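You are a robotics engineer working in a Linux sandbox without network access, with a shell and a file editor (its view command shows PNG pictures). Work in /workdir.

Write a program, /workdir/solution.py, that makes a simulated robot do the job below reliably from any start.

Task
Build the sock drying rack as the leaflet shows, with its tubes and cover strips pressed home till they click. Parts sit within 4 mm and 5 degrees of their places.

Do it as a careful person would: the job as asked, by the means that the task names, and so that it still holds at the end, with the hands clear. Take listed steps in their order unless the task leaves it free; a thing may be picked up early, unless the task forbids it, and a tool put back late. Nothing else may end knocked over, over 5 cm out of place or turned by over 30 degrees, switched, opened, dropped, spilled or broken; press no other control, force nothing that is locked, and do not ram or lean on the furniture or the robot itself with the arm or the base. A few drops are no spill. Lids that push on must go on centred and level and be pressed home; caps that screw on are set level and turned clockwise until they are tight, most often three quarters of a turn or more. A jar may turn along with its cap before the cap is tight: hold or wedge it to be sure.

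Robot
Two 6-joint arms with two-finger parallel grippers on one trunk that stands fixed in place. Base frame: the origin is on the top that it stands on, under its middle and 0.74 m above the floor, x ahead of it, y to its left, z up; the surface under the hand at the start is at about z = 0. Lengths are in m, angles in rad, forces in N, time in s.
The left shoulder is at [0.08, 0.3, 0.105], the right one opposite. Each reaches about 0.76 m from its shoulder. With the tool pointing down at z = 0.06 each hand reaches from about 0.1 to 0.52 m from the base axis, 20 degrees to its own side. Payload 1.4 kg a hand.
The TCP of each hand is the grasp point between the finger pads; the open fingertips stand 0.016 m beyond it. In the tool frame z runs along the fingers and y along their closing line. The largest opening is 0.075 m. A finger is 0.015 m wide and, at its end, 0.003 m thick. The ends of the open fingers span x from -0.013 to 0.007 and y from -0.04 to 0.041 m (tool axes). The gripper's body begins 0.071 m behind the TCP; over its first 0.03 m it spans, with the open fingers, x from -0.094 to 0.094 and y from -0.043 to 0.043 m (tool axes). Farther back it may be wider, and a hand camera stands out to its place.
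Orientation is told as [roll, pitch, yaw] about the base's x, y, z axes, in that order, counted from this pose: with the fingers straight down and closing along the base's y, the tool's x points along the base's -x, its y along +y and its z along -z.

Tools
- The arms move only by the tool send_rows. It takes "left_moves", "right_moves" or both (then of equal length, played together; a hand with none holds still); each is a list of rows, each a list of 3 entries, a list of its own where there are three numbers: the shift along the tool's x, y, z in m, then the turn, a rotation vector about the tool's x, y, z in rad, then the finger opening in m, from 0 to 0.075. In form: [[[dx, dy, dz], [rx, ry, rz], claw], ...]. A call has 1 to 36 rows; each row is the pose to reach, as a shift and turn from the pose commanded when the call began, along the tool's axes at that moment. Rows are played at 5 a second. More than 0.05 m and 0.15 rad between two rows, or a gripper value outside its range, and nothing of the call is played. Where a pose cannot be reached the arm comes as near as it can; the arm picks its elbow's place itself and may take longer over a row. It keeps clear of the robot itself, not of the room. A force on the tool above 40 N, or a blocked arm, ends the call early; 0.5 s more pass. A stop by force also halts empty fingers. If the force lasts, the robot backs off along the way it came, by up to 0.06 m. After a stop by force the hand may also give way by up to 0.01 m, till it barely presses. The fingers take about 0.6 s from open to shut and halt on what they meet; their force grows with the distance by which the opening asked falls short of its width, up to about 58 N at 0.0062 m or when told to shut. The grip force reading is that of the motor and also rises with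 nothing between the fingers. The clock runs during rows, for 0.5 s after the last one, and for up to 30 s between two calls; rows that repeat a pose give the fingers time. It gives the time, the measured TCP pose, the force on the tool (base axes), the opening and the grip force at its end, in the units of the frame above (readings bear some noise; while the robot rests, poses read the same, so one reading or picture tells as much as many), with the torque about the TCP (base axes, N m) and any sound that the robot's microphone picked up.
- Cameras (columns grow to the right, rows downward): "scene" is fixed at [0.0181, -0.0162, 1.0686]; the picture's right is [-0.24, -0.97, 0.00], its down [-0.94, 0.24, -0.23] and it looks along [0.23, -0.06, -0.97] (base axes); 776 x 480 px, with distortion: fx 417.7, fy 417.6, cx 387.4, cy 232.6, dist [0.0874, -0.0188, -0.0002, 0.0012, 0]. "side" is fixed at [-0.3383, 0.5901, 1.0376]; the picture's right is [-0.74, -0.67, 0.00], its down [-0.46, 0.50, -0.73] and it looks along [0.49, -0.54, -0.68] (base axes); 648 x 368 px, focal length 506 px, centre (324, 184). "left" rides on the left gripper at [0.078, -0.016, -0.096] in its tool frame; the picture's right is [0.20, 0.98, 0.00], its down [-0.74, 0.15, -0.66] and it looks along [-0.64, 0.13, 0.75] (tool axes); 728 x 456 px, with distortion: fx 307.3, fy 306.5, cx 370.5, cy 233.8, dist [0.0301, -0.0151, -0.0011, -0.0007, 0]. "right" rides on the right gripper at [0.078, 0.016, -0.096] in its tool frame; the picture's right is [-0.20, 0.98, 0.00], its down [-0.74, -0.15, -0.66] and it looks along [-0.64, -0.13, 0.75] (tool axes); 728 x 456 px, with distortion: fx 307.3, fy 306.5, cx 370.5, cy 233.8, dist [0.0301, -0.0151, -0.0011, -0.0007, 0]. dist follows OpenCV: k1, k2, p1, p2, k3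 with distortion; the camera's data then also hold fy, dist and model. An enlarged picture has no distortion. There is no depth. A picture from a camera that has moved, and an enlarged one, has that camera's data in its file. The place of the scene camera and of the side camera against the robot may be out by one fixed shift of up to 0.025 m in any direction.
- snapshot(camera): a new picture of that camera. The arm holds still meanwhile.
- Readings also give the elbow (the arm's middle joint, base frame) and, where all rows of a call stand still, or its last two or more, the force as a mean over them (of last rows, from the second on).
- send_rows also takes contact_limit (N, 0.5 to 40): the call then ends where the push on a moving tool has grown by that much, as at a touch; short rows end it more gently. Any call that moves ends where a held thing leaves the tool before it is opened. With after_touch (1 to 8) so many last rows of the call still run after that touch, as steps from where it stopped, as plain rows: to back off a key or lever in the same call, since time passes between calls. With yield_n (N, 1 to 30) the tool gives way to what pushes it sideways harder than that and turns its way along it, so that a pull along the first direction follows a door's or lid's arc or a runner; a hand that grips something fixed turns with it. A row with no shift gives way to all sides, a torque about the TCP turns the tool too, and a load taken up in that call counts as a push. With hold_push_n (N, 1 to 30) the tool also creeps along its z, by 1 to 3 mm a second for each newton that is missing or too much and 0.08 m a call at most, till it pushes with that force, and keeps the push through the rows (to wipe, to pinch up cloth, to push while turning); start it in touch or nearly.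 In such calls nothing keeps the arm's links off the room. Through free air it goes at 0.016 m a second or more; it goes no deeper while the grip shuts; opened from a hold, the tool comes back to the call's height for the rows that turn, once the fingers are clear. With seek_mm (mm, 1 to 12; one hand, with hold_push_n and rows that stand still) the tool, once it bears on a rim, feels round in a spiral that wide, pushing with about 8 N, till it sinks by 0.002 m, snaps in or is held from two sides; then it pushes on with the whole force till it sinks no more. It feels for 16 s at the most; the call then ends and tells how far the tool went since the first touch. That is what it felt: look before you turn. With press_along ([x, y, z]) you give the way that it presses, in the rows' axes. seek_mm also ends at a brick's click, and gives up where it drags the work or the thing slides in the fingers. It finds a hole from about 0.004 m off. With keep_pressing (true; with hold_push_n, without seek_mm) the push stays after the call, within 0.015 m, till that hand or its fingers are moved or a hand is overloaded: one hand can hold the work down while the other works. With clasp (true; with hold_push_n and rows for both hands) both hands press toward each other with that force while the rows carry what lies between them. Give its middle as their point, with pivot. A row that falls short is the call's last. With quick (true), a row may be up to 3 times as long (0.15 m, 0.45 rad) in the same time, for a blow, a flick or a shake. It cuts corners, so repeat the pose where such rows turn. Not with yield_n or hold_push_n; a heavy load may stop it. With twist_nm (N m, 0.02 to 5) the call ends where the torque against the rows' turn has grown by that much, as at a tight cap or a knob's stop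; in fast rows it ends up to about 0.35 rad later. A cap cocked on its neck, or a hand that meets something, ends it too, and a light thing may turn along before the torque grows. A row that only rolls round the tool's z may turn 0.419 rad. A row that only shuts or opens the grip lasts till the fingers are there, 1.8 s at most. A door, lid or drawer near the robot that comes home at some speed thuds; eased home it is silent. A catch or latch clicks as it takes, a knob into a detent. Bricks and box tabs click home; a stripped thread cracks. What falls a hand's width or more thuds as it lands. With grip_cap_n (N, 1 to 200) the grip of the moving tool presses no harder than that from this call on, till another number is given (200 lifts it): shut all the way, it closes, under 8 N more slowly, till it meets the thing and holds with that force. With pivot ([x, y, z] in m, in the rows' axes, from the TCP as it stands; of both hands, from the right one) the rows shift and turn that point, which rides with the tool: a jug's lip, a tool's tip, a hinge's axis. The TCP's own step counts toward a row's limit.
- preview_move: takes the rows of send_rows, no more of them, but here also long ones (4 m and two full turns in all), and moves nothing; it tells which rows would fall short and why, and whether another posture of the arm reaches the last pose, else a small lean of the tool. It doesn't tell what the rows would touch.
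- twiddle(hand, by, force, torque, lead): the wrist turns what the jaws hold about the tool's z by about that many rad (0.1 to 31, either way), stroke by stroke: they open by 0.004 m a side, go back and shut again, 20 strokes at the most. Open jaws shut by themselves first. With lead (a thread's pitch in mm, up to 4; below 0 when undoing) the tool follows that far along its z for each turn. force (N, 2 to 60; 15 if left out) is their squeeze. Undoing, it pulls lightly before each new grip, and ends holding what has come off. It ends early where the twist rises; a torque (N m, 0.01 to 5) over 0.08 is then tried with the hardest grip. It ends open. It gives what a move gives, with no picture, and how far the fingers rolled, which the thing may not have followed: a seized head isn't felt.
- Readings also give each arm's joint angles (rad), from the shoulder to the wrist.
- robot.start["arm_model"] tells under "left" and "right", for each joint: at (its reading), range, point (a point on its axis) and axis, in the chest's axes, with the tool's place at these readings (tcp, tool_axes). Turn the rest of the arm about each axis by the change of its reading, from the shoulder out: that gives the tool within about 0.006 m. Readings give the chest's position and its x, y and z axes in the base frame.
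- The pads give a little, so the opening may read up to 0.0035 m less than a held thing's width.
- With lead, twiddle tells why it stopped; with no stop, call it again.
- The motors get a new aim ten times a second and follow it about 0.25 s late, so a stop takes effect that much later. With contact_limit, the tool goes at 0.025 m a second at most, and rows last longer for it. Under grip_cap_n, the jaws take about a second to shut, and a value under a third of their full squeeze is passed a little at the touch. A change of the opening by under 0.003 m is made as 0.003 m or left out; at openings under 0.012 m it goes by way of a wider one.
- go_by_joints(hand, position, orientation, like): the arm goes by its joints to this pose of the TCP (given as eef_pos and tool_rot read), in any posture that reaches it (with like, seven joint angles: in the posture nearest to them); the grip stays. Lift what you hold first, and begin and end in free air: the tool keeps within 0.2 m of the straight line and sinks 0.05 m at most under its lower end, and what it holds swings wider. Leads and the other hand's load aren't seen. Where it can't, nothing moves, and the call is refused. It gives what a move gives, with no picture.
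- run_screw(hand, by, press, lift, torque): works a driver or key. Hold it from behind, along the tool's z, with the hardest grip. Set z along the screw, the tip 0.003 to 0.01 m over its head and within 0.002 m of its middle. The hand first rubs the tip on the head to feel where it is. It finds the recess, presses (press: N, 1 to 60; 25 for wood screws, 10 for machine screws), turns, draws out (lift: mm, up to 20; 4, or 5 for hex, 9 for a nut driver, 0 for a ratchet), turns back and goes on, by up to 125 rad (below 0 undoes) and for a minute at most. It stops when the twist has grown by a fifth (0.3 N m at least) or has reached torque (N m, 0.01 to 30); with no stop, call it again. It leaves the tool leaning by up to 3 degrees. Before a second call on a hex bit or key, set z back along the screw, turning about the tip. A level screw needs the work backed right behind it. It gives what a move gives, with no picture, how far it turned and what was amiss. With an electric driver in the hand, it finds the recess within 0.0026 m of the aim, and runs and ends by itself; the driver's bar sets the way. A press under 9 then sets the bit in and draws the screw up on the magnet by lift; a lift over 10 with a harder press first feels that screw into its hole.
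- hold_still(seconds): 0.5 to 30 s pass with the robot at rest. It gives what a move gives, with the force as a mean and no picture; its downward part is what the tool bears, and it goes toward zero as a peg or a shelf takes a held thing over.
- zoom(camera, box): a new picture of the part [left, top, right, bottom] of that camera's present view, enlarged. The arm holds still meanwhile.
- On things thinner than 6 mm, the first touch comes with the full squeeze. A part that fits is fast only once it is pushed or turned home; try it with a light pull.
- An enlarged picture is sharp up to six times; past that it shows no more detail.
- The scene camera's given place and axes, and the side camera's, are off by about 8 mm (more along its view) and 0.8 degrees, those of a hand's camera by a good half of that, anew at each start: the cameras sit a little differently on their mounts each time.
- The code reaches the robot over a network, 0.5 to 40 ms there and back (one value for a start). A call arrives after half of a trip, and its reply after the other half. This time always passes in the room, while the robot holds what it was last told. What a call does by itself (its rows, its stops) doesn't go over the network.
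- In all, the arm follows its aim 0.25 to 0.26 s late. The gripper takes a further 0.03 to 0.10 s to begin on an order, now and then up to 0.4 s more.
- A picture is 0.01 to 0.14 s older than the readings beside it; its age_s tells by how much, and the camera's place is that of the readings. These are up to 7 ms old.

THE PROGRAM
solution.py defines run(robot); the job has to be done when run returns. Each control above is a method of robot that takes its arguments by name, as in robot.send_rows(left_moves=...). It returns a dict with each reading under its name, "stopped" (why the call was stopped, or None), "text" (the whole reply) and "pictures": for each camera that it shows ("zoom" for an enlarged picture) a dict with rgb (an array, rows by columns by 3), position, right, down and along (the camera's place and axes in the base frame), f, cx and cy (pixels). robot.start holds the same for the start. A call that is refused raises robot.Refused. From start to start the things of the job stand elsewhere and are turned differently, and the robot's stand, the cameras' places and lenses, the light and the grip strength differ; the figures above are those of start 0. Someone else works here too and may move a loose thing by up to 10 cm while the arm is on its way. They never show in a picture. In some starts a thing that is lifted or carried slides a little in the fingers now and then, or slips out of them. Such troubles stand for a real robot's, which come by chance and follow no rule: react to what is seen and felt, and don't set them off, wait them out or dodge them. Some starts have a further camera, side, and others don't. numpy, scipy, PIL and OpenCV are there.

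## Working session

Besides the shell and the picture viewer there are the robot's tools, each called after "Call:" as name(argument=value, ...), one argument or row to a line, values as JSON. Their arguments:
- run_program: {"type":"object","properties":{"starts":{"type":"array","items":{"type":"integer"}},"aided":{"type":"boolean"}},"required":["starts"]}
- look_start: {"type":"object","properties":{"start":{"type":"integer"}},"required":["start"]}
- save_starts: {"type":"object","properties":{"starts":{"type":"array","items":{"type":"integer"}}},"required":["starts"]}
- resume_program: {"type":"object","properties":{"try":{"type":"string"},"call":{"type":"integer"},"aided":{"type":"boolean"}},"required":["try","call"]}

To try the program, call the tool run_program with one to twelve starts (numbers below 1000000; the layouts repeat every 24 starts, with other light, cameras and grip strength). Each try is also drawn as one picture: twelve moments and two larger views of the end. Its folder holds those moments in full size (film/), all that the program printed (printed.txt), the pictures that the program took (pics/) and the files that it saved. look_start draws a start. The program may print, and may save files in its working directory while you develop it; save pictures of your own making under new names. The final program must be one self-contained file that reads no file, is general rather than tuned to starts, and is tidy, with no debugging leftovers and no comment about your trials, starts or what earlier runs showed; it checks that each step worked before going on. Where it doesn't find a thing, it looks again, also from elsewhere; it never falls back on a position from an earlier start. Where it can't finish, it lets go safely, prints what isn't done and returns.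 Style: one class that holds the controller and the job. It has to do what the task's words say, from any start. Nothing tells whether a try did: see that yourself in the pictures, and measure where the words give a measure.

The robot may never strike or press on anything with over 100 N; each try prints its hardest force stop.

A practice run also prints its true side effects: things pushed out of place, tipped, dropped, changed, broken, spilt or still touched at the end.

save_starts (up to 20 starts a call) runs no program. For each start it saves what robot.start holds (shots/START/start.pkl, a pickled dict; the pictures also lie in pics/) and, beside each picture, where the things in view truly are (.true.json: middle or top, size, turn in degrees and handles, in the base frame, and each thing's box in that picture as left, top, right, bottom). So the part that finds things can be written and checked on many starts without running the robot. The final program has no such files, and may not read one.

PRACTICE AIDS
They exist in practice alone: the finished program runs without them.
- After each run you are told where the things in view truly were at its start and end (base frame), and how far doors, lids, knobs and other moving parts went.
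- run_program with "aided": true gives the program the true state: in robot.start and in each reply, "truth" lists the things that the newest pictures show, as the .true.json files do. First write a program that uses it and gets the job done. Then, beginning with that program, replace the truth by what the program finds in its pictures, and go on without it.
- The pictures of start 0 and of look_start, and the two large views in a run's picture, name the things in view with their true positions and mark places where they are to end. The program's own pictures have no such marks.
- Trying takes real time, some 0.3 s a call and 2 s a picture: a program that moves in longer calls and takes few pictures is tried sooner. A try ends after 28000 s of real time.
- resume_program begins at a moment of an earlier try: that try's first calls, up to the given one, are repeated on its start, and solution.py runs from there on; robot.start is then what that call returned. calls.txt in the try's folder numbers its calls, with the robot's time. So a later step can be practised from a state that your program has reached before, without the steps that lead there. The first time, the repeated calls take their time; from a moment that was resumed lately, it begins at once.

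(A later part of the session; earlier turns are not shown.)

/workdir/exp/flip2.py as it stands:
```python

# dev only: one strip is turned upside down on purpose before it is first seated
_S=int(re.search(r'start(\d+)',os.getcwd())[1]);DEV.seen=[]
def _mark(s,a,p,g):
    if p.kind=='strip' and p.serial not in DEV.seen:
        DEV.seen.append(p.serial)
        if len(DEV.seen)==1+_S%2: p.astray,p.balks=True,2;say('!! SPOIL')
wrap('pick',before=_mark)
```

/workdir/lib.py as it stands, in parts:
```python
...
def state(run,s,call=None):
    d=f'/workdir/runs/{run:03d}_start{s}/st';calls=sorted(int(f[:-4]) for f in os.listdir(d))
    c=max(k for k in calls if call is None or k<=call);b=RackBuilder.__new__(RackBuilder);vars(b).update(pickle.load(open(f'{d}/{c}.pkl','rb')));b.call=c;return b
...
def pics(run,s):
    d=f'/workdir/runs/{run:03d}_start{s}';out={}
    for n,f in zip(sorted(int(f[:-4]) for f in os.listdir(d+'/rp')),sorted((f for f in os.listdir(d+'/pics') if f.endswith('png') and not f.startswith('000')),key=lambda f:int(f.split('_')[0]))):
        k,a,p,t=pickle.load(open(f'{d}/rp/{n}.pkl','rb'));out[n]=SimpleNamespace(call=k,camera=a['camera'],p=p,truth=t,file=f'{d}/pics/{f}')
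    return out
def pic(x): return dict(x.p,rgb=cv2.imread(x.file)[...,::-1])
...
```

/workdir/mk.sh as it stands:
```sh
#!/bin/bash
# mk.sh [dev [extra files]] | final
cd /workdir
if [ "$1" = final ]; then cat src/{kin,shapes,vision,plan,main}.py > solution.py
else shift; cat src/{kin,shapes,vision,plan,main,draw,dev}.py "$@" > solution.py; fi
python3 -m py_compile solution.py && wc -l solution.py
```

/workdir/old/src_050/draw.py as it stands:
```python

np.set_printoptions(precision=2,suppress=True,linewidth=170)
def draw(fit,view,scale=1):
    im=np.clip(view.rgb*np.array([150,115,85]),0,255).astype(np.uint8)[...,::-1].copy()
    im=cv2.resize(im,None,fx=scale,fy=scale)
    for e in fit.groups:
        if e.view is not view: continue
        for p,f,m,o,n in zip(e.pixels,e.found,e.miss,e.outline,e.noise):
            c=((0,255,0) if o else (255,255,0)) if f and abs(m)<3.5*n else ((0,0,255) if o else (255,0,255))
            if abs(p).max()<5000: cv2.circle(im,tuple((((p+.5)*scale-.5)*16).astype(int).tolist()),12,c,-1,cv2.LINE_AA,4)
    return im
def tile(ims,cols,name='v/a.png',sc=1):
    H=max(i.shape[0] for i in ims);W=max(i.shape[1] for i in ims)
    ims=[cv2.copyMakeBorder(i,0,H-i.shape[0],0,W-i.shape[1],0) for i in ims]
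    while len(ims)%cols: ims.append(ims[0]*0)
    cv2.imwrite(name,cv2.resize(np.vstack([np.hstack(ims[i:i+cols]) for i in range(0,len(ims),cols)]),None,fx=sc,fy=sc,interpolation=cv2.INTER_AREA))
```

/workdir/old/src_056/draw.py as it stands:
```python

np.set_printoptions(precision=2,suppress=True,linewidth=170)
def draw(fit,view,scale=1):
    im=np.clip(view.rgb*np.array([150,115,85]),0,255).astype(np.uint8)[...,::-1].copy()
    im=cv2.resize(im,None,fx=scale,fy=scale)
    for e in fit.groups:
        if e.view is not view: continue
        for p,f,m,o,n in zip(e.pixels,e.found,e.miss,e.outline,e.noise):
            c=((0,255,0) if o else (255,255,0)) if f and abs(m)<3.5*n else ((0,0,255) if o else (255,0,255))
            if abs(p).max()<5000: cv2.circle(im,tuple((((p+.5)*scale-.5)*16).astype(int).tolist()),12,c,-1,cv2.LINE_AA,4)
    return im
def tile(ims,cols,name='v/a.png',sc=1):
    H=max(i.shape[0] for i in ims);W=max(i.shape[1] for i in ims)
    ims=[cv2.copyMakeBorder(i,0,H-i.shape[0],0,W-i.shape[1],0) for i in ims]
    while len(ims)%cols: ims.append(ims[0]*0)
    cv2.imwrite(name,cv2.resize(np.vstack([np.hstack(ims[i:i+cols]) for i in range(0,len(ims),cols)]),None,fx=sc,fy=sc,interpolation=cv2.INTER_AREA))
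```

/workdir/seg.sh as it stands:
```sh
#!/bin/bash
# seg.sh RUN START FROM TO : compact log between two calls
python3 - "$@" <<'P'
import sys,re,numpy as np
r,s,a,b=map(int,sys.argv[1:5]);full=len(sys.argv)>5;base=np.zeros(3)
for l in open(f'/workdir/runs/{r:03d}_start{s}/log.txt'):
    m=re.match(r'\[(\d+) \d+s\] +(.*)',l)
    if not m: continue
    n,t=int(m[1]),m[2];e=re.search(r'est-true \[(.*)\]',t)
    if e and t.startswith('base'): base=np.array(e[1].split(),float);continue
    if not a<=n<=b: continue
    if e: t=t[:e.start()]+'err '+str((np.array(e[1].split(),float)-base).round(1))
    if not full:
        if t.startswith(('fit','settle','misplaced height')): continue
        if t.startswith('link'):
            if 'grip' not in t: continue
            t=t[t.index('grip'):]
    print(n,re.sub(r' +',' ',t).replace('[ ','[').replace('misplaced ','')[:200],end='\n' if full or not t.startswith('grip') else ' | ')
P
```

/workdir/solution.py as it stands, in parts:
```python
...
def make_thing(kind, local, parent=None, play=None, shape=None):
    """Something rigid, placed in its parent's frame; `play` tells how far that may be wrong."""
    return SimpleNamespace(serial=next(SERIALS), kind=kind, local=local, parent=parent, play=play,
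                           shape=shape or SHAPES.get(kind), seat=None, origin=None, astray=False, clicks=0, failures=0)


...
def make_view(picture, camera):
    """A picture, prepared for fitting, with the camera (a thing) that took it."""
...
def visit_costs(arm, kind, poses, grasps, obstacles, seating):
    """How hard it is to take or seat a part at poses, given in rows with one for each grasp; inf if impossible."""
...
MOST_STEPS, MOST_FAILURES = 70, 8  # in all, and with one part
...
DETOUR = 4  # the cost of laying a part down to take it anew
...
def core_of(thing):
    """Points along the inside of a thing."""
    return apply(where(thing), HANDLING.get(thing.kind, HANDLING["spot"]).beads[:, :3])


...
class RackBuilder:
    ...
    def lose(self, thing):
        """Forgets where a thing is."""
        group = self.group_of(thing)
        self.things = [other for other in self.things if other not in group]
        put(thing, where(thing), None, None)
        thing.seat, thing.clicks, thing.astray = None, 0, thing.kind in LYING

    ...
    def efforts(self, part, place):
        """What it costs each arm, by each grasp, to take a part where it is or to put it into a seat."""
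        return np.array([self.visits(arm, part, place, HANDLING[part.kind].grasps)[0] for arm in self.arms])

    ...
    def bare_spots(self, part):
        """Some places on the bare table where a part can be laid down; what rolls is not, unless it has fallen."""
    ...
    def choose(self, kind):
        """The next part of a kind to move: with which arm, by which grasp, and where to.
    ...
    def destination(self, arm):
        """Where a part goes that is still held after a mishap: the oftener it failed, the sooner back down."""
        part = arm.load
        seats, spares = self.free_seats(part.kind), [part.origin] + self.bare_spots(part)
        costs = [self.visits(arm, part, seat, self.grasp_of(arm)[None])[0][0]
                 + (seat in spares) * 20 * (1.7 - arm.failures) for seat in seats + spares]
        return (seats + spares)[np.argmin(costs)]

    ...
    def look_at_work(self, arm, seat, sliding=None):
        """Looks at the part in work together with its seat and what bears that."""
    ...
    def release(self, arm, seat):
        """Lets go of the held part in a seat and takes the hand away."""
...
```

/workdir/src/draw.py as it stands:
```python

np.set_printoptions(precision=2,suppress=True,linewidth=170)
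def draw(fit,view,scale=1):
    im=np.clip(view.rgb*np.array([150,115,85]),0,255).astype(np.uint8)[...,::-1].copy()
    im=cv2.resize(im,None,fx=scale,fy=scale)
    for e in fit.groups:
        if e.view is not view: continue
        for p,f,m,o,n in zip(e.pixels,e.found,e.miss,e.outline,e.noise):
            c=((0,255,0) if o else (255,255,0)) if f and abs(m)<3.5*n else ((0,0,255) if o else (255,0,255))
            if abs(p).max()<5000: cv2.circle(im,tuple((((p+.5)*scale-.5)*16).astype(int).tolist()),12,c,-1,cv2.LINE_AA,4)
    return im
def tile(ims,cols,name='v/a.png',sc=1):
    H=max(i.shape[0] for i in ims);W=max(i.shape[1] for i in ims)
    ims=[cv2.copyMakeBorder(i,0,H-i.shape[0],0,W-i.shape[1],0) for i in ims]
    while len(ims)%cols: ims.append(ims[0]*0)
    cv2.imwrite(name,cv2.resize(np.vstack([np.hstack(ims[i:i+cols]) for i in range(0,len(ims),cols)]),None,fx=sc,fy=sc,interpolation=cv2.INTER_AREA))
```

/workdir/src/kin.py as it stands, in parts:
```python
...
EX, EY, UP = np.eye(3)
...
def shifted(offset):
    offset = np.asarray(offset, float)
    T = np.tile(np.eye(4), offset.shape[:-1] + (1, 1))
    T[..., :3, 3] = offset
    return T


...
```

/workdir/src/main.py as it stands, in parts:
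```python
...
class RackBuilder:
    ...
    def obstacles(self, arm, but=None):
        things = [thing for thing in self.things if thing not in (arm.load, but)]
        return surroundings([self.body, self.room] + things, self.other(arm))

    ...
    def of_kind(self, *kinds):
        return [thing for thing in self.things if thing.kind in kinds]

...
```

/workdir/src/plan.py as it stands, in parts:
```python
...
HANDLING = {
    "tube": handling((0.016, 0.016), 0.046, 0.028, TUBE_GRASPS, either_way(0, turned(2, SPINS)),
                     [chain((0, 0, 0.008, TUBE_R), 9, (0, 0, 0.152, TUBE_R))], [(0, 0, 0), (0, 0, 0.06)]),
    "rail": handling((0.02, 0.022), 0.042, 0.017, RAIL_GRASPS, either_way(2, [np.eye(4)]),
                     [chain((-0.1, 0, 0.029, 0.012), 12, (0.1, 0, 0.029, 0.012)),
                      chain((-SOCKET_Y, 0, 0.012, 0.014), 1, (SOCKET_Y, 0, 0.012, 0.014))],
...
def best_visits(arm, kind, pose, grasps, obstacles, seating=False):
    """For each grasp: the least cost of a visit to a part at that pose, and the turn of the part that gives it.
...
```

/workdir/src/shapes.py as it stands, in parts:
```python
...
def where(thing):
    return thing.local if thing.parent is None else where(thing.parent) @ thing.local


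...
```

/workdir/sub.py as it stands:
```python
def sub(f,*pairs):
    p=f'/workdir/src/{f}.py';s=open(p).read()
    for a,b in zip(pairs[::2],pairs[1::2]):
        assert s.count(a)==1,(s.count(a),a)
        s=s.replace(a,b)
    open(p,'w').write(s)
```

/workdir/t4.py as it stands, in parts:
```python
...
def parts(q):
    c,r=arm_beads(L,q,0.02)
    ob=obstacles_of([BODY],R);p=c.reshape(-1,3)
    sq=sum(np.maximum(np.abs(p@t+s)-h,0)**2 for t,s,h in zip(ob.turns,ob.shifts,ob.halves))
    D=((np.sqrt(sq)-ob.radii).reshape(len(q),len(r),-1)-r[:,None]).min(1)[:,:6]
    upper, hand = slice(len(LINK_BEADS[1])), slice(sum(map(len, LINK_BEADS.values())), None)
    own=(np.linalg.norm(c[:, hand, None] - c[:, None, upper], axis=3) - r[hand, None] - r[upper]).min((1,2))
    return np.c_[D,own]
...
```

```bash
cd /workdir && cat > t62.py <<'E'
from lib import *
from multiprocessing import Pool
def one(a):
    run,s=a;out=[]
    for k in range(2):
        b=state(run,s)
        strips=[t for t in b.of_kind('strip') if t.seat]
        if len(strips)<=k: continue
        part=strips[k];how=HANDLING['strip'];row=f'{run} {s} at {where(part)[:2,3].round(2)}'
        for seating in (False,True):
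            R=[best_visits(arm,'strip',where(part),shifted(0.003*UP)@how.grasps,b.obstacles(arm,part),seating) for arm in b.arms]
            C=np.array([c+how.awkward for c,_ in R]);i,g=np.unravel_index(C.argmin(),C.shape);G=how.grasps[g]
            e=np.degrees(Rotation.from_matrix(R[i][1][g][:3,:3]).as_euler('xyz')).round()
            row+=f' | {"roll" if seating else "yaw "} {b.arms[i].hand[0]} {C.min():.1f} n{np.isfinite(C).sum()} x{G[0,3]:.2f} t{np.degrees(np.arctan2(G[0,2],-G[2,2])):.0f} r{e[0]:.0f} y{(e[2]+90)%180-90:.0f}'
        out.append(row)
    return '\n'.join(out)
if __name__=='__main__':
    with Pool(4) as p: print('\n'.join(p.map(one,[(57,s) for s in (1,2,0,3,4,7,8,9,12,13,14,16)]+[(56,s) for s in (5,6,10,11,15,18,21,7052)])))
E
python3 t62.py; ./seg.sh 57 9 640 660 2>/dev/null | grep -E "====|!!|turn" | cut -c1-160
```

```text
57 1 at [0.46 0.25] | yaw  l 2.1 n35 x0.02 t45 r0 y0 | roll l 2.1 n79 x0.02 t45 r0 y0
57 1 at [0.25 0.17] | yaw  l 0.6 n63 x0.00 t30 r0 y0 | roll l 0.6 n74 x0.00 t30 r0 y0
57 2 at [0.15 0.08] | yaw  l 0.4 n98 x0.00 t23 r0 y0 | roll l 0.4 n84 x0.00 t23 r0 y0
57 2 at [0.38 0.07] | yaw  l 0.9 n71 x0.02 t-30 r0 y0 | roll l 0.9 n101 x0.02 t-30 r0 y0
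57 0 at [ 0.41 -0.18] | yaw  r 4.4 n52 x0.02 t45 r0 y-10 | roll r 5.1 n101 x0.08 t45 r0 y0
57 0 at [ 0.19 -0.19] | yaw  l 1.3 n46 x0.00 t45 r0 y0 | roll l 1.3 n55 x0.00 t45 r0 y0
57 3 at [ 0.25 -0.07] | yaw  r 0.6 n87 x0.00 t30 r0 y0 | roll r 0.6 n156 x0.00 t30 r0 y0
57 4 at [0.35 0.23] | yaw  l 0.6 n56 x0.00 t23 r0 y0 | roll l 0.6 n47 x0.00 t23 r0 y0
57 4 at [0.41 0.01] | yaw  r 1.1 n61 x0.00 t38 r0 y0 | roll r 1.1 n100 x0.00 t38 r0 y0
57 7 at [ 0.35 -0.15] | yaw  r 0.6 n55 x0.00 t30 r0 y0 | roll r 0.6 n72 x0.00 t30 r0 y0
57 7 at [0.35 0.07] | yaw  l 0.6 n64 x0.00 t30 r0 y0 | roll l 0.6 n86 x0.00 t30 r0 y0
57 8 at [0.32 0.23] | yaw  l 0.6 n41 x0.00 t30 r0 y0 | roll l 0.6 n36 x0.00 t30 r0 y0
57 8 at [0.33 0.01] | yaw  r 0.9 n84 x0.00 t38 r0 y0 | roll r 0.9 n113 x0.00 t38 r0 y0
57 9 at [0.11 0.04] | yaw  r 0.3 n93 x0.00 t23 r0 y0 | roll r 0.3 n83 x0.00 t23 r0 y0
57 9 at [ 0.33 -0.01] | yaw  r 0.6 n85 x0.00 t30 r0 y0 | roll r 0.6 n111 x0.00 t30 r0 y0
57 12 at [ 0.32 -0.22] | yaw  r 0.3 n56 x0.00 t23 r0 y0 | roll r 0.3 n45 x0.00 t23 r0 y0
57 12 at [ 0.32 -0.45] | yaw  r 0.4 n61 x0.00 t23 r0 y0 | roll r 0.4 n55 x0.00 t23 r0 y0
57 13 at [0.42 0.25] | yaw  l 5.0 n52 x0.06 t45 r0 y10 | roll l 5.8 n94 x-0.06 t-30 r-4 y0
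57 14 at [ 0.41 -0.32] | yaw  r 6.2 n50 x0.04 t45 r0 y19 | roll r 8.0 n77 x-0.06 t-30 r-8 y0
57 16 at [0.24 0.18] | yaw  l 0.6 n47 x0.00 t30 r0 y0 | roll l 0.6 n43 x0.00 t30 r0 y0
57 16 at [ 0.24 -0.05] | yaw  l 1.0 n89 x-0.02 t-30 r0 y0 | roll l 1.0 n147 x-0.02 t-30 r0 y0
56 5 at [ 0.26 -0.32] | yaw  r 0.6 n43 x0.00 t30 r0 y0 | roll r 0.6 n38 x0.00 t30 r0 y0
56 5 at [ 0.3 -0.1] | yaw  r 0.8 n76 x0.00 t-30 r0 y0 | roll r 0.8 n111 x0.00 t-30 r0 y0
56 6 at [ 0.35 -0.24] | yaw  r 0.3 n48 x0.00 t23 r0 y0 | roll r 0.3 n43 x0.00 t23 r0 y0
56 6 at [ 0.33 -0.02] | yaw  r 0.6 n85 x0.00 t30 r0 y0 | roll r 0.6 n114 x0.00 t30 r0 y0
56 10 at [ 0.25 -0.25] | yaw  r 0.6 n42 x0.00 t30 r0 y0 | roll r 0.6 n39 x0.00 t30 r0 y0
56 10 at [ 0.24 -0.47] | yaw  r 0.7 n46 x0.00 t30 r0 y0 | roll r 0.7 n57 x0.00 t30 r0 y0
56 11 at [ 0.37 -0.22] | yaw  r 4.4 n53 x0.04 t45 r0 y-10 | roll r 4.5 n93 x0.08 t45 r0 y0
56 11 at [ 0.15 -0.21] | yaw  l 1.7 n31 x-0.02 t45 r0 y0 | roll l 1.7 n32 x-0.02 t45 r0 y0
56 15 at [ 0.3  -0.22] | yaw  r 0.3 n49 x0.00 t23 r0 y0 | roll r 0.3 n45 x0.00 t23 r0 y0
56 15 at [ 0.33 -0.44] | yaw  r 0.4 n61 x0.00 t23 r0 y0 | roll r 0.4 n55 x0.00 t23 r0 y0
56 18 at [ 0.24 -0.4 ] | yaw  r 0.6 n41 x0.00 t30 r0 y0 | roll r 0.6 n38 x0.00 t30 r0 y0
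56 18 at [ 0.28 -0.18] | yaw  r 0.6 n68 x0.00 t30 r0 y0 | roll r 0.6 n92 x0.00 t30 r0 y0
56 21 at [0.24 0.15] | yaw  l 0.9 n67 x0.04 t30 r0 y0 | roll l 0.9 n85 x0.04 t30 r0 y0
56 21 at [0.47 0.16] | yaw  l 3.9 n38 x0.02 t45 r0 y10 | roll l 4.9 n100 x-0.04 t-30 r-4 y0
56 7052 at [ 0.21 -0.1 ] | yaw  r 0.7 n71 x0.02 t30 r0 y0 | roll r 0.7 n115 x0.02 t30 r0 y0
56 7052 at [0.18 0.12] | yaw  l 1.8 n66 x0.06 t38 r0 y0 | roll l 1.8 n121 x0.06 t38 r0 y0
643 !! TURNED to left gap 0.019 grasp [0.3 0. 18.2]
643 ==== PLACE strip [0. 0. 39.] [114.6 35.3 189.5]
643 !! TROUBLE RuntimeError: the place is out of reach IN ['assemble', 'advance', 'place', 'best_turn']
648 ==== PLACE strip [0. 0. 39.] [114.5 35.3 189.5]
648 !! TROUBLE RuntimeError: the place is out of reach IN ['assemble', 'advance', 'place', 'best_turn']
651 ==== PLACE strip [159.8 -165. 0. ] [159.8 -165. 0. ]
651 turn [0. 0. 0.] q [-148. 78. 117. 113. -13. 201.] guard [-6.6]
```

```bash
cd /workdir && cat > /tmp/e.py <<'E'
from sub import sub
sub('main','MOST_STEPS, MOST_FAILURES = 70, 8 ','MOST_STEPS, MOST_FAILURES = 70, 10 ',
'''        self.in_vain = []  # where the fingers have shut on nothing
''','''        self.in_vain = []  # where a part seemed to be but could not be had
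''',
'''        costs, turns = best_visits(arm, part.kind, pose, grasps, self.obstacles(arm, part), place is not part)
''','''        seated = place is not part or part.parent is self.base
        costs, turns = best_visits(arm, part.kind, pose, grasps, self.obstacles(arm, part), seated)
''',
'''        return [make_thing("seat", pose) for pose in poses[:12 + 6 * part.failures]]
''','''        return [make_thing("seat", pose) for pose in poses[:60]]
''',
'''        for spot in self.bare_spots(parts[i]) if direct[i, j] > 2 * DETOUR else ():
''','''        for spot in self.bare_spots(parts[i])[:12 + 6 * parts[i].failures] if direct[i, j] > 2 * DETOUR else ():
''',
'''    def pick(self, arm, part, grasp):
''','''    def doubt(self, part, reason):
        """Breaks off where a part cannot be had, so that it is looked for anew."""
        self.in_vain.append(core_of(part).mean(0))
        self.lose(part)
        raise RuntimeError(reason)

    def pick(self, arm, part, grasp):
        if part.astray and np.isinf(self.efforts(part, part).min()):
            self.doubt(part, f"no hand can get at the {part.kind}")
''',
'''            self.in_vain.append(core_of(part).mean(0))
            self.lose(part)
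            raise RuntimeError(f"the fingers missed the {part.kind}")
''','''            self.doubt(part, f"the fingers missed the {part.kind}")
''',
'''            giver.load, part.balks, taker.lifted = None, 0, ready[best]
''','''            giver.load, taker.lifted = None, ready[best]
            part.balks = part.failures = 0
''',
'''        self.release(arm, seat)
        if not part.clicks:
            self.look_at_work(arm, seat)
''','''        self.release(arm, seat)
        if part.kind == "strip" and where(seat)[2, 2] < 0.9:  # it tips over
            self.lose(part)
        elif not part.clicks:
            self.look_at_work(arm, seat)
''')
sub('plan','def visit_costs(arm, kind, poses, grasps, obstacles, seating):','def visit_costs(arm, kind, poses, grasps, obstacles, seated):',
'if seating and kind in','if seated and kind in',
'obstacles, seating=False):','obstacles, seated):',
'''Where reach is short, a bar is seated leaning over, or taken askew so that the fingers swing it round."""''','''Where reach is short, a bar leans over in its seat, and a loose one is taken askew and swung round."""''',
'    if seating:\n','    if seated:\n',
'grasps, obstacles, seating) + 2','grasps, obstacles, seated) + 2')
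E
PYTHONPATH=. python3 /tmp/e.py && grep -n "seating" src/*.py; ./mk.sh final && awk 'length>120' solution.py | wc -l && cat > t63.py <<'E'
from lib import *
for run,s,call in ((57,9,648),(57,3,853),(57,14,872),(57,1,828)):
    b=state(run,s,call);P=pics(run,s)
    n=max(k for k,x in P.items() if x.call=='snapshot' and x.camera=='scene' and k<=(614 if s==9 else call))
    b.overview=b.scene.view=make_view(pic(P[n]),b.scene);t=time.time()
    L=[a for a in b.arms if a.load]
    if L: print(s,len(b.bare_spots(L[0].load)),[where(b.destination(L[0]))[:3,3].round(2) for _ in range(4)],time.time()-t)
    else:
        a,p,g,seat=b.choose('strip');print(s,a.hand,g[:3,3],b.efforts(p,p).min(),time.time()-t)
E
python3 t63.py
```

```text
2065 solution.py
0
9 60 [array([0.46, 0.21, 0.  ]), array([0.36, 0.23, 0.  ]), array([0.45, 0.18, 0.  ]), array([0.37, 0.21, 0.  ])] 1.8498144149780273
3 60 [array([ 0.29, -0.29,  0.19]), array([ 0.29, -0.29,  0.19]), array([ 0.29, -0.29,  0.19]), array([ 0.29, -0.29,  0.19])] 3.080841064453125
14 left [-0.08  0.    0.02] inf 11.397152662277222
1 left [-0.02  0.    0.02] 8.918884871927087 10.217002630233765
```

```bash
cd /workdir && rm -rf old/src_058 && cp -r src old/src_058 && ./mk.sh dev exp/flip2.py
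```

```text
2193 solution.py
```

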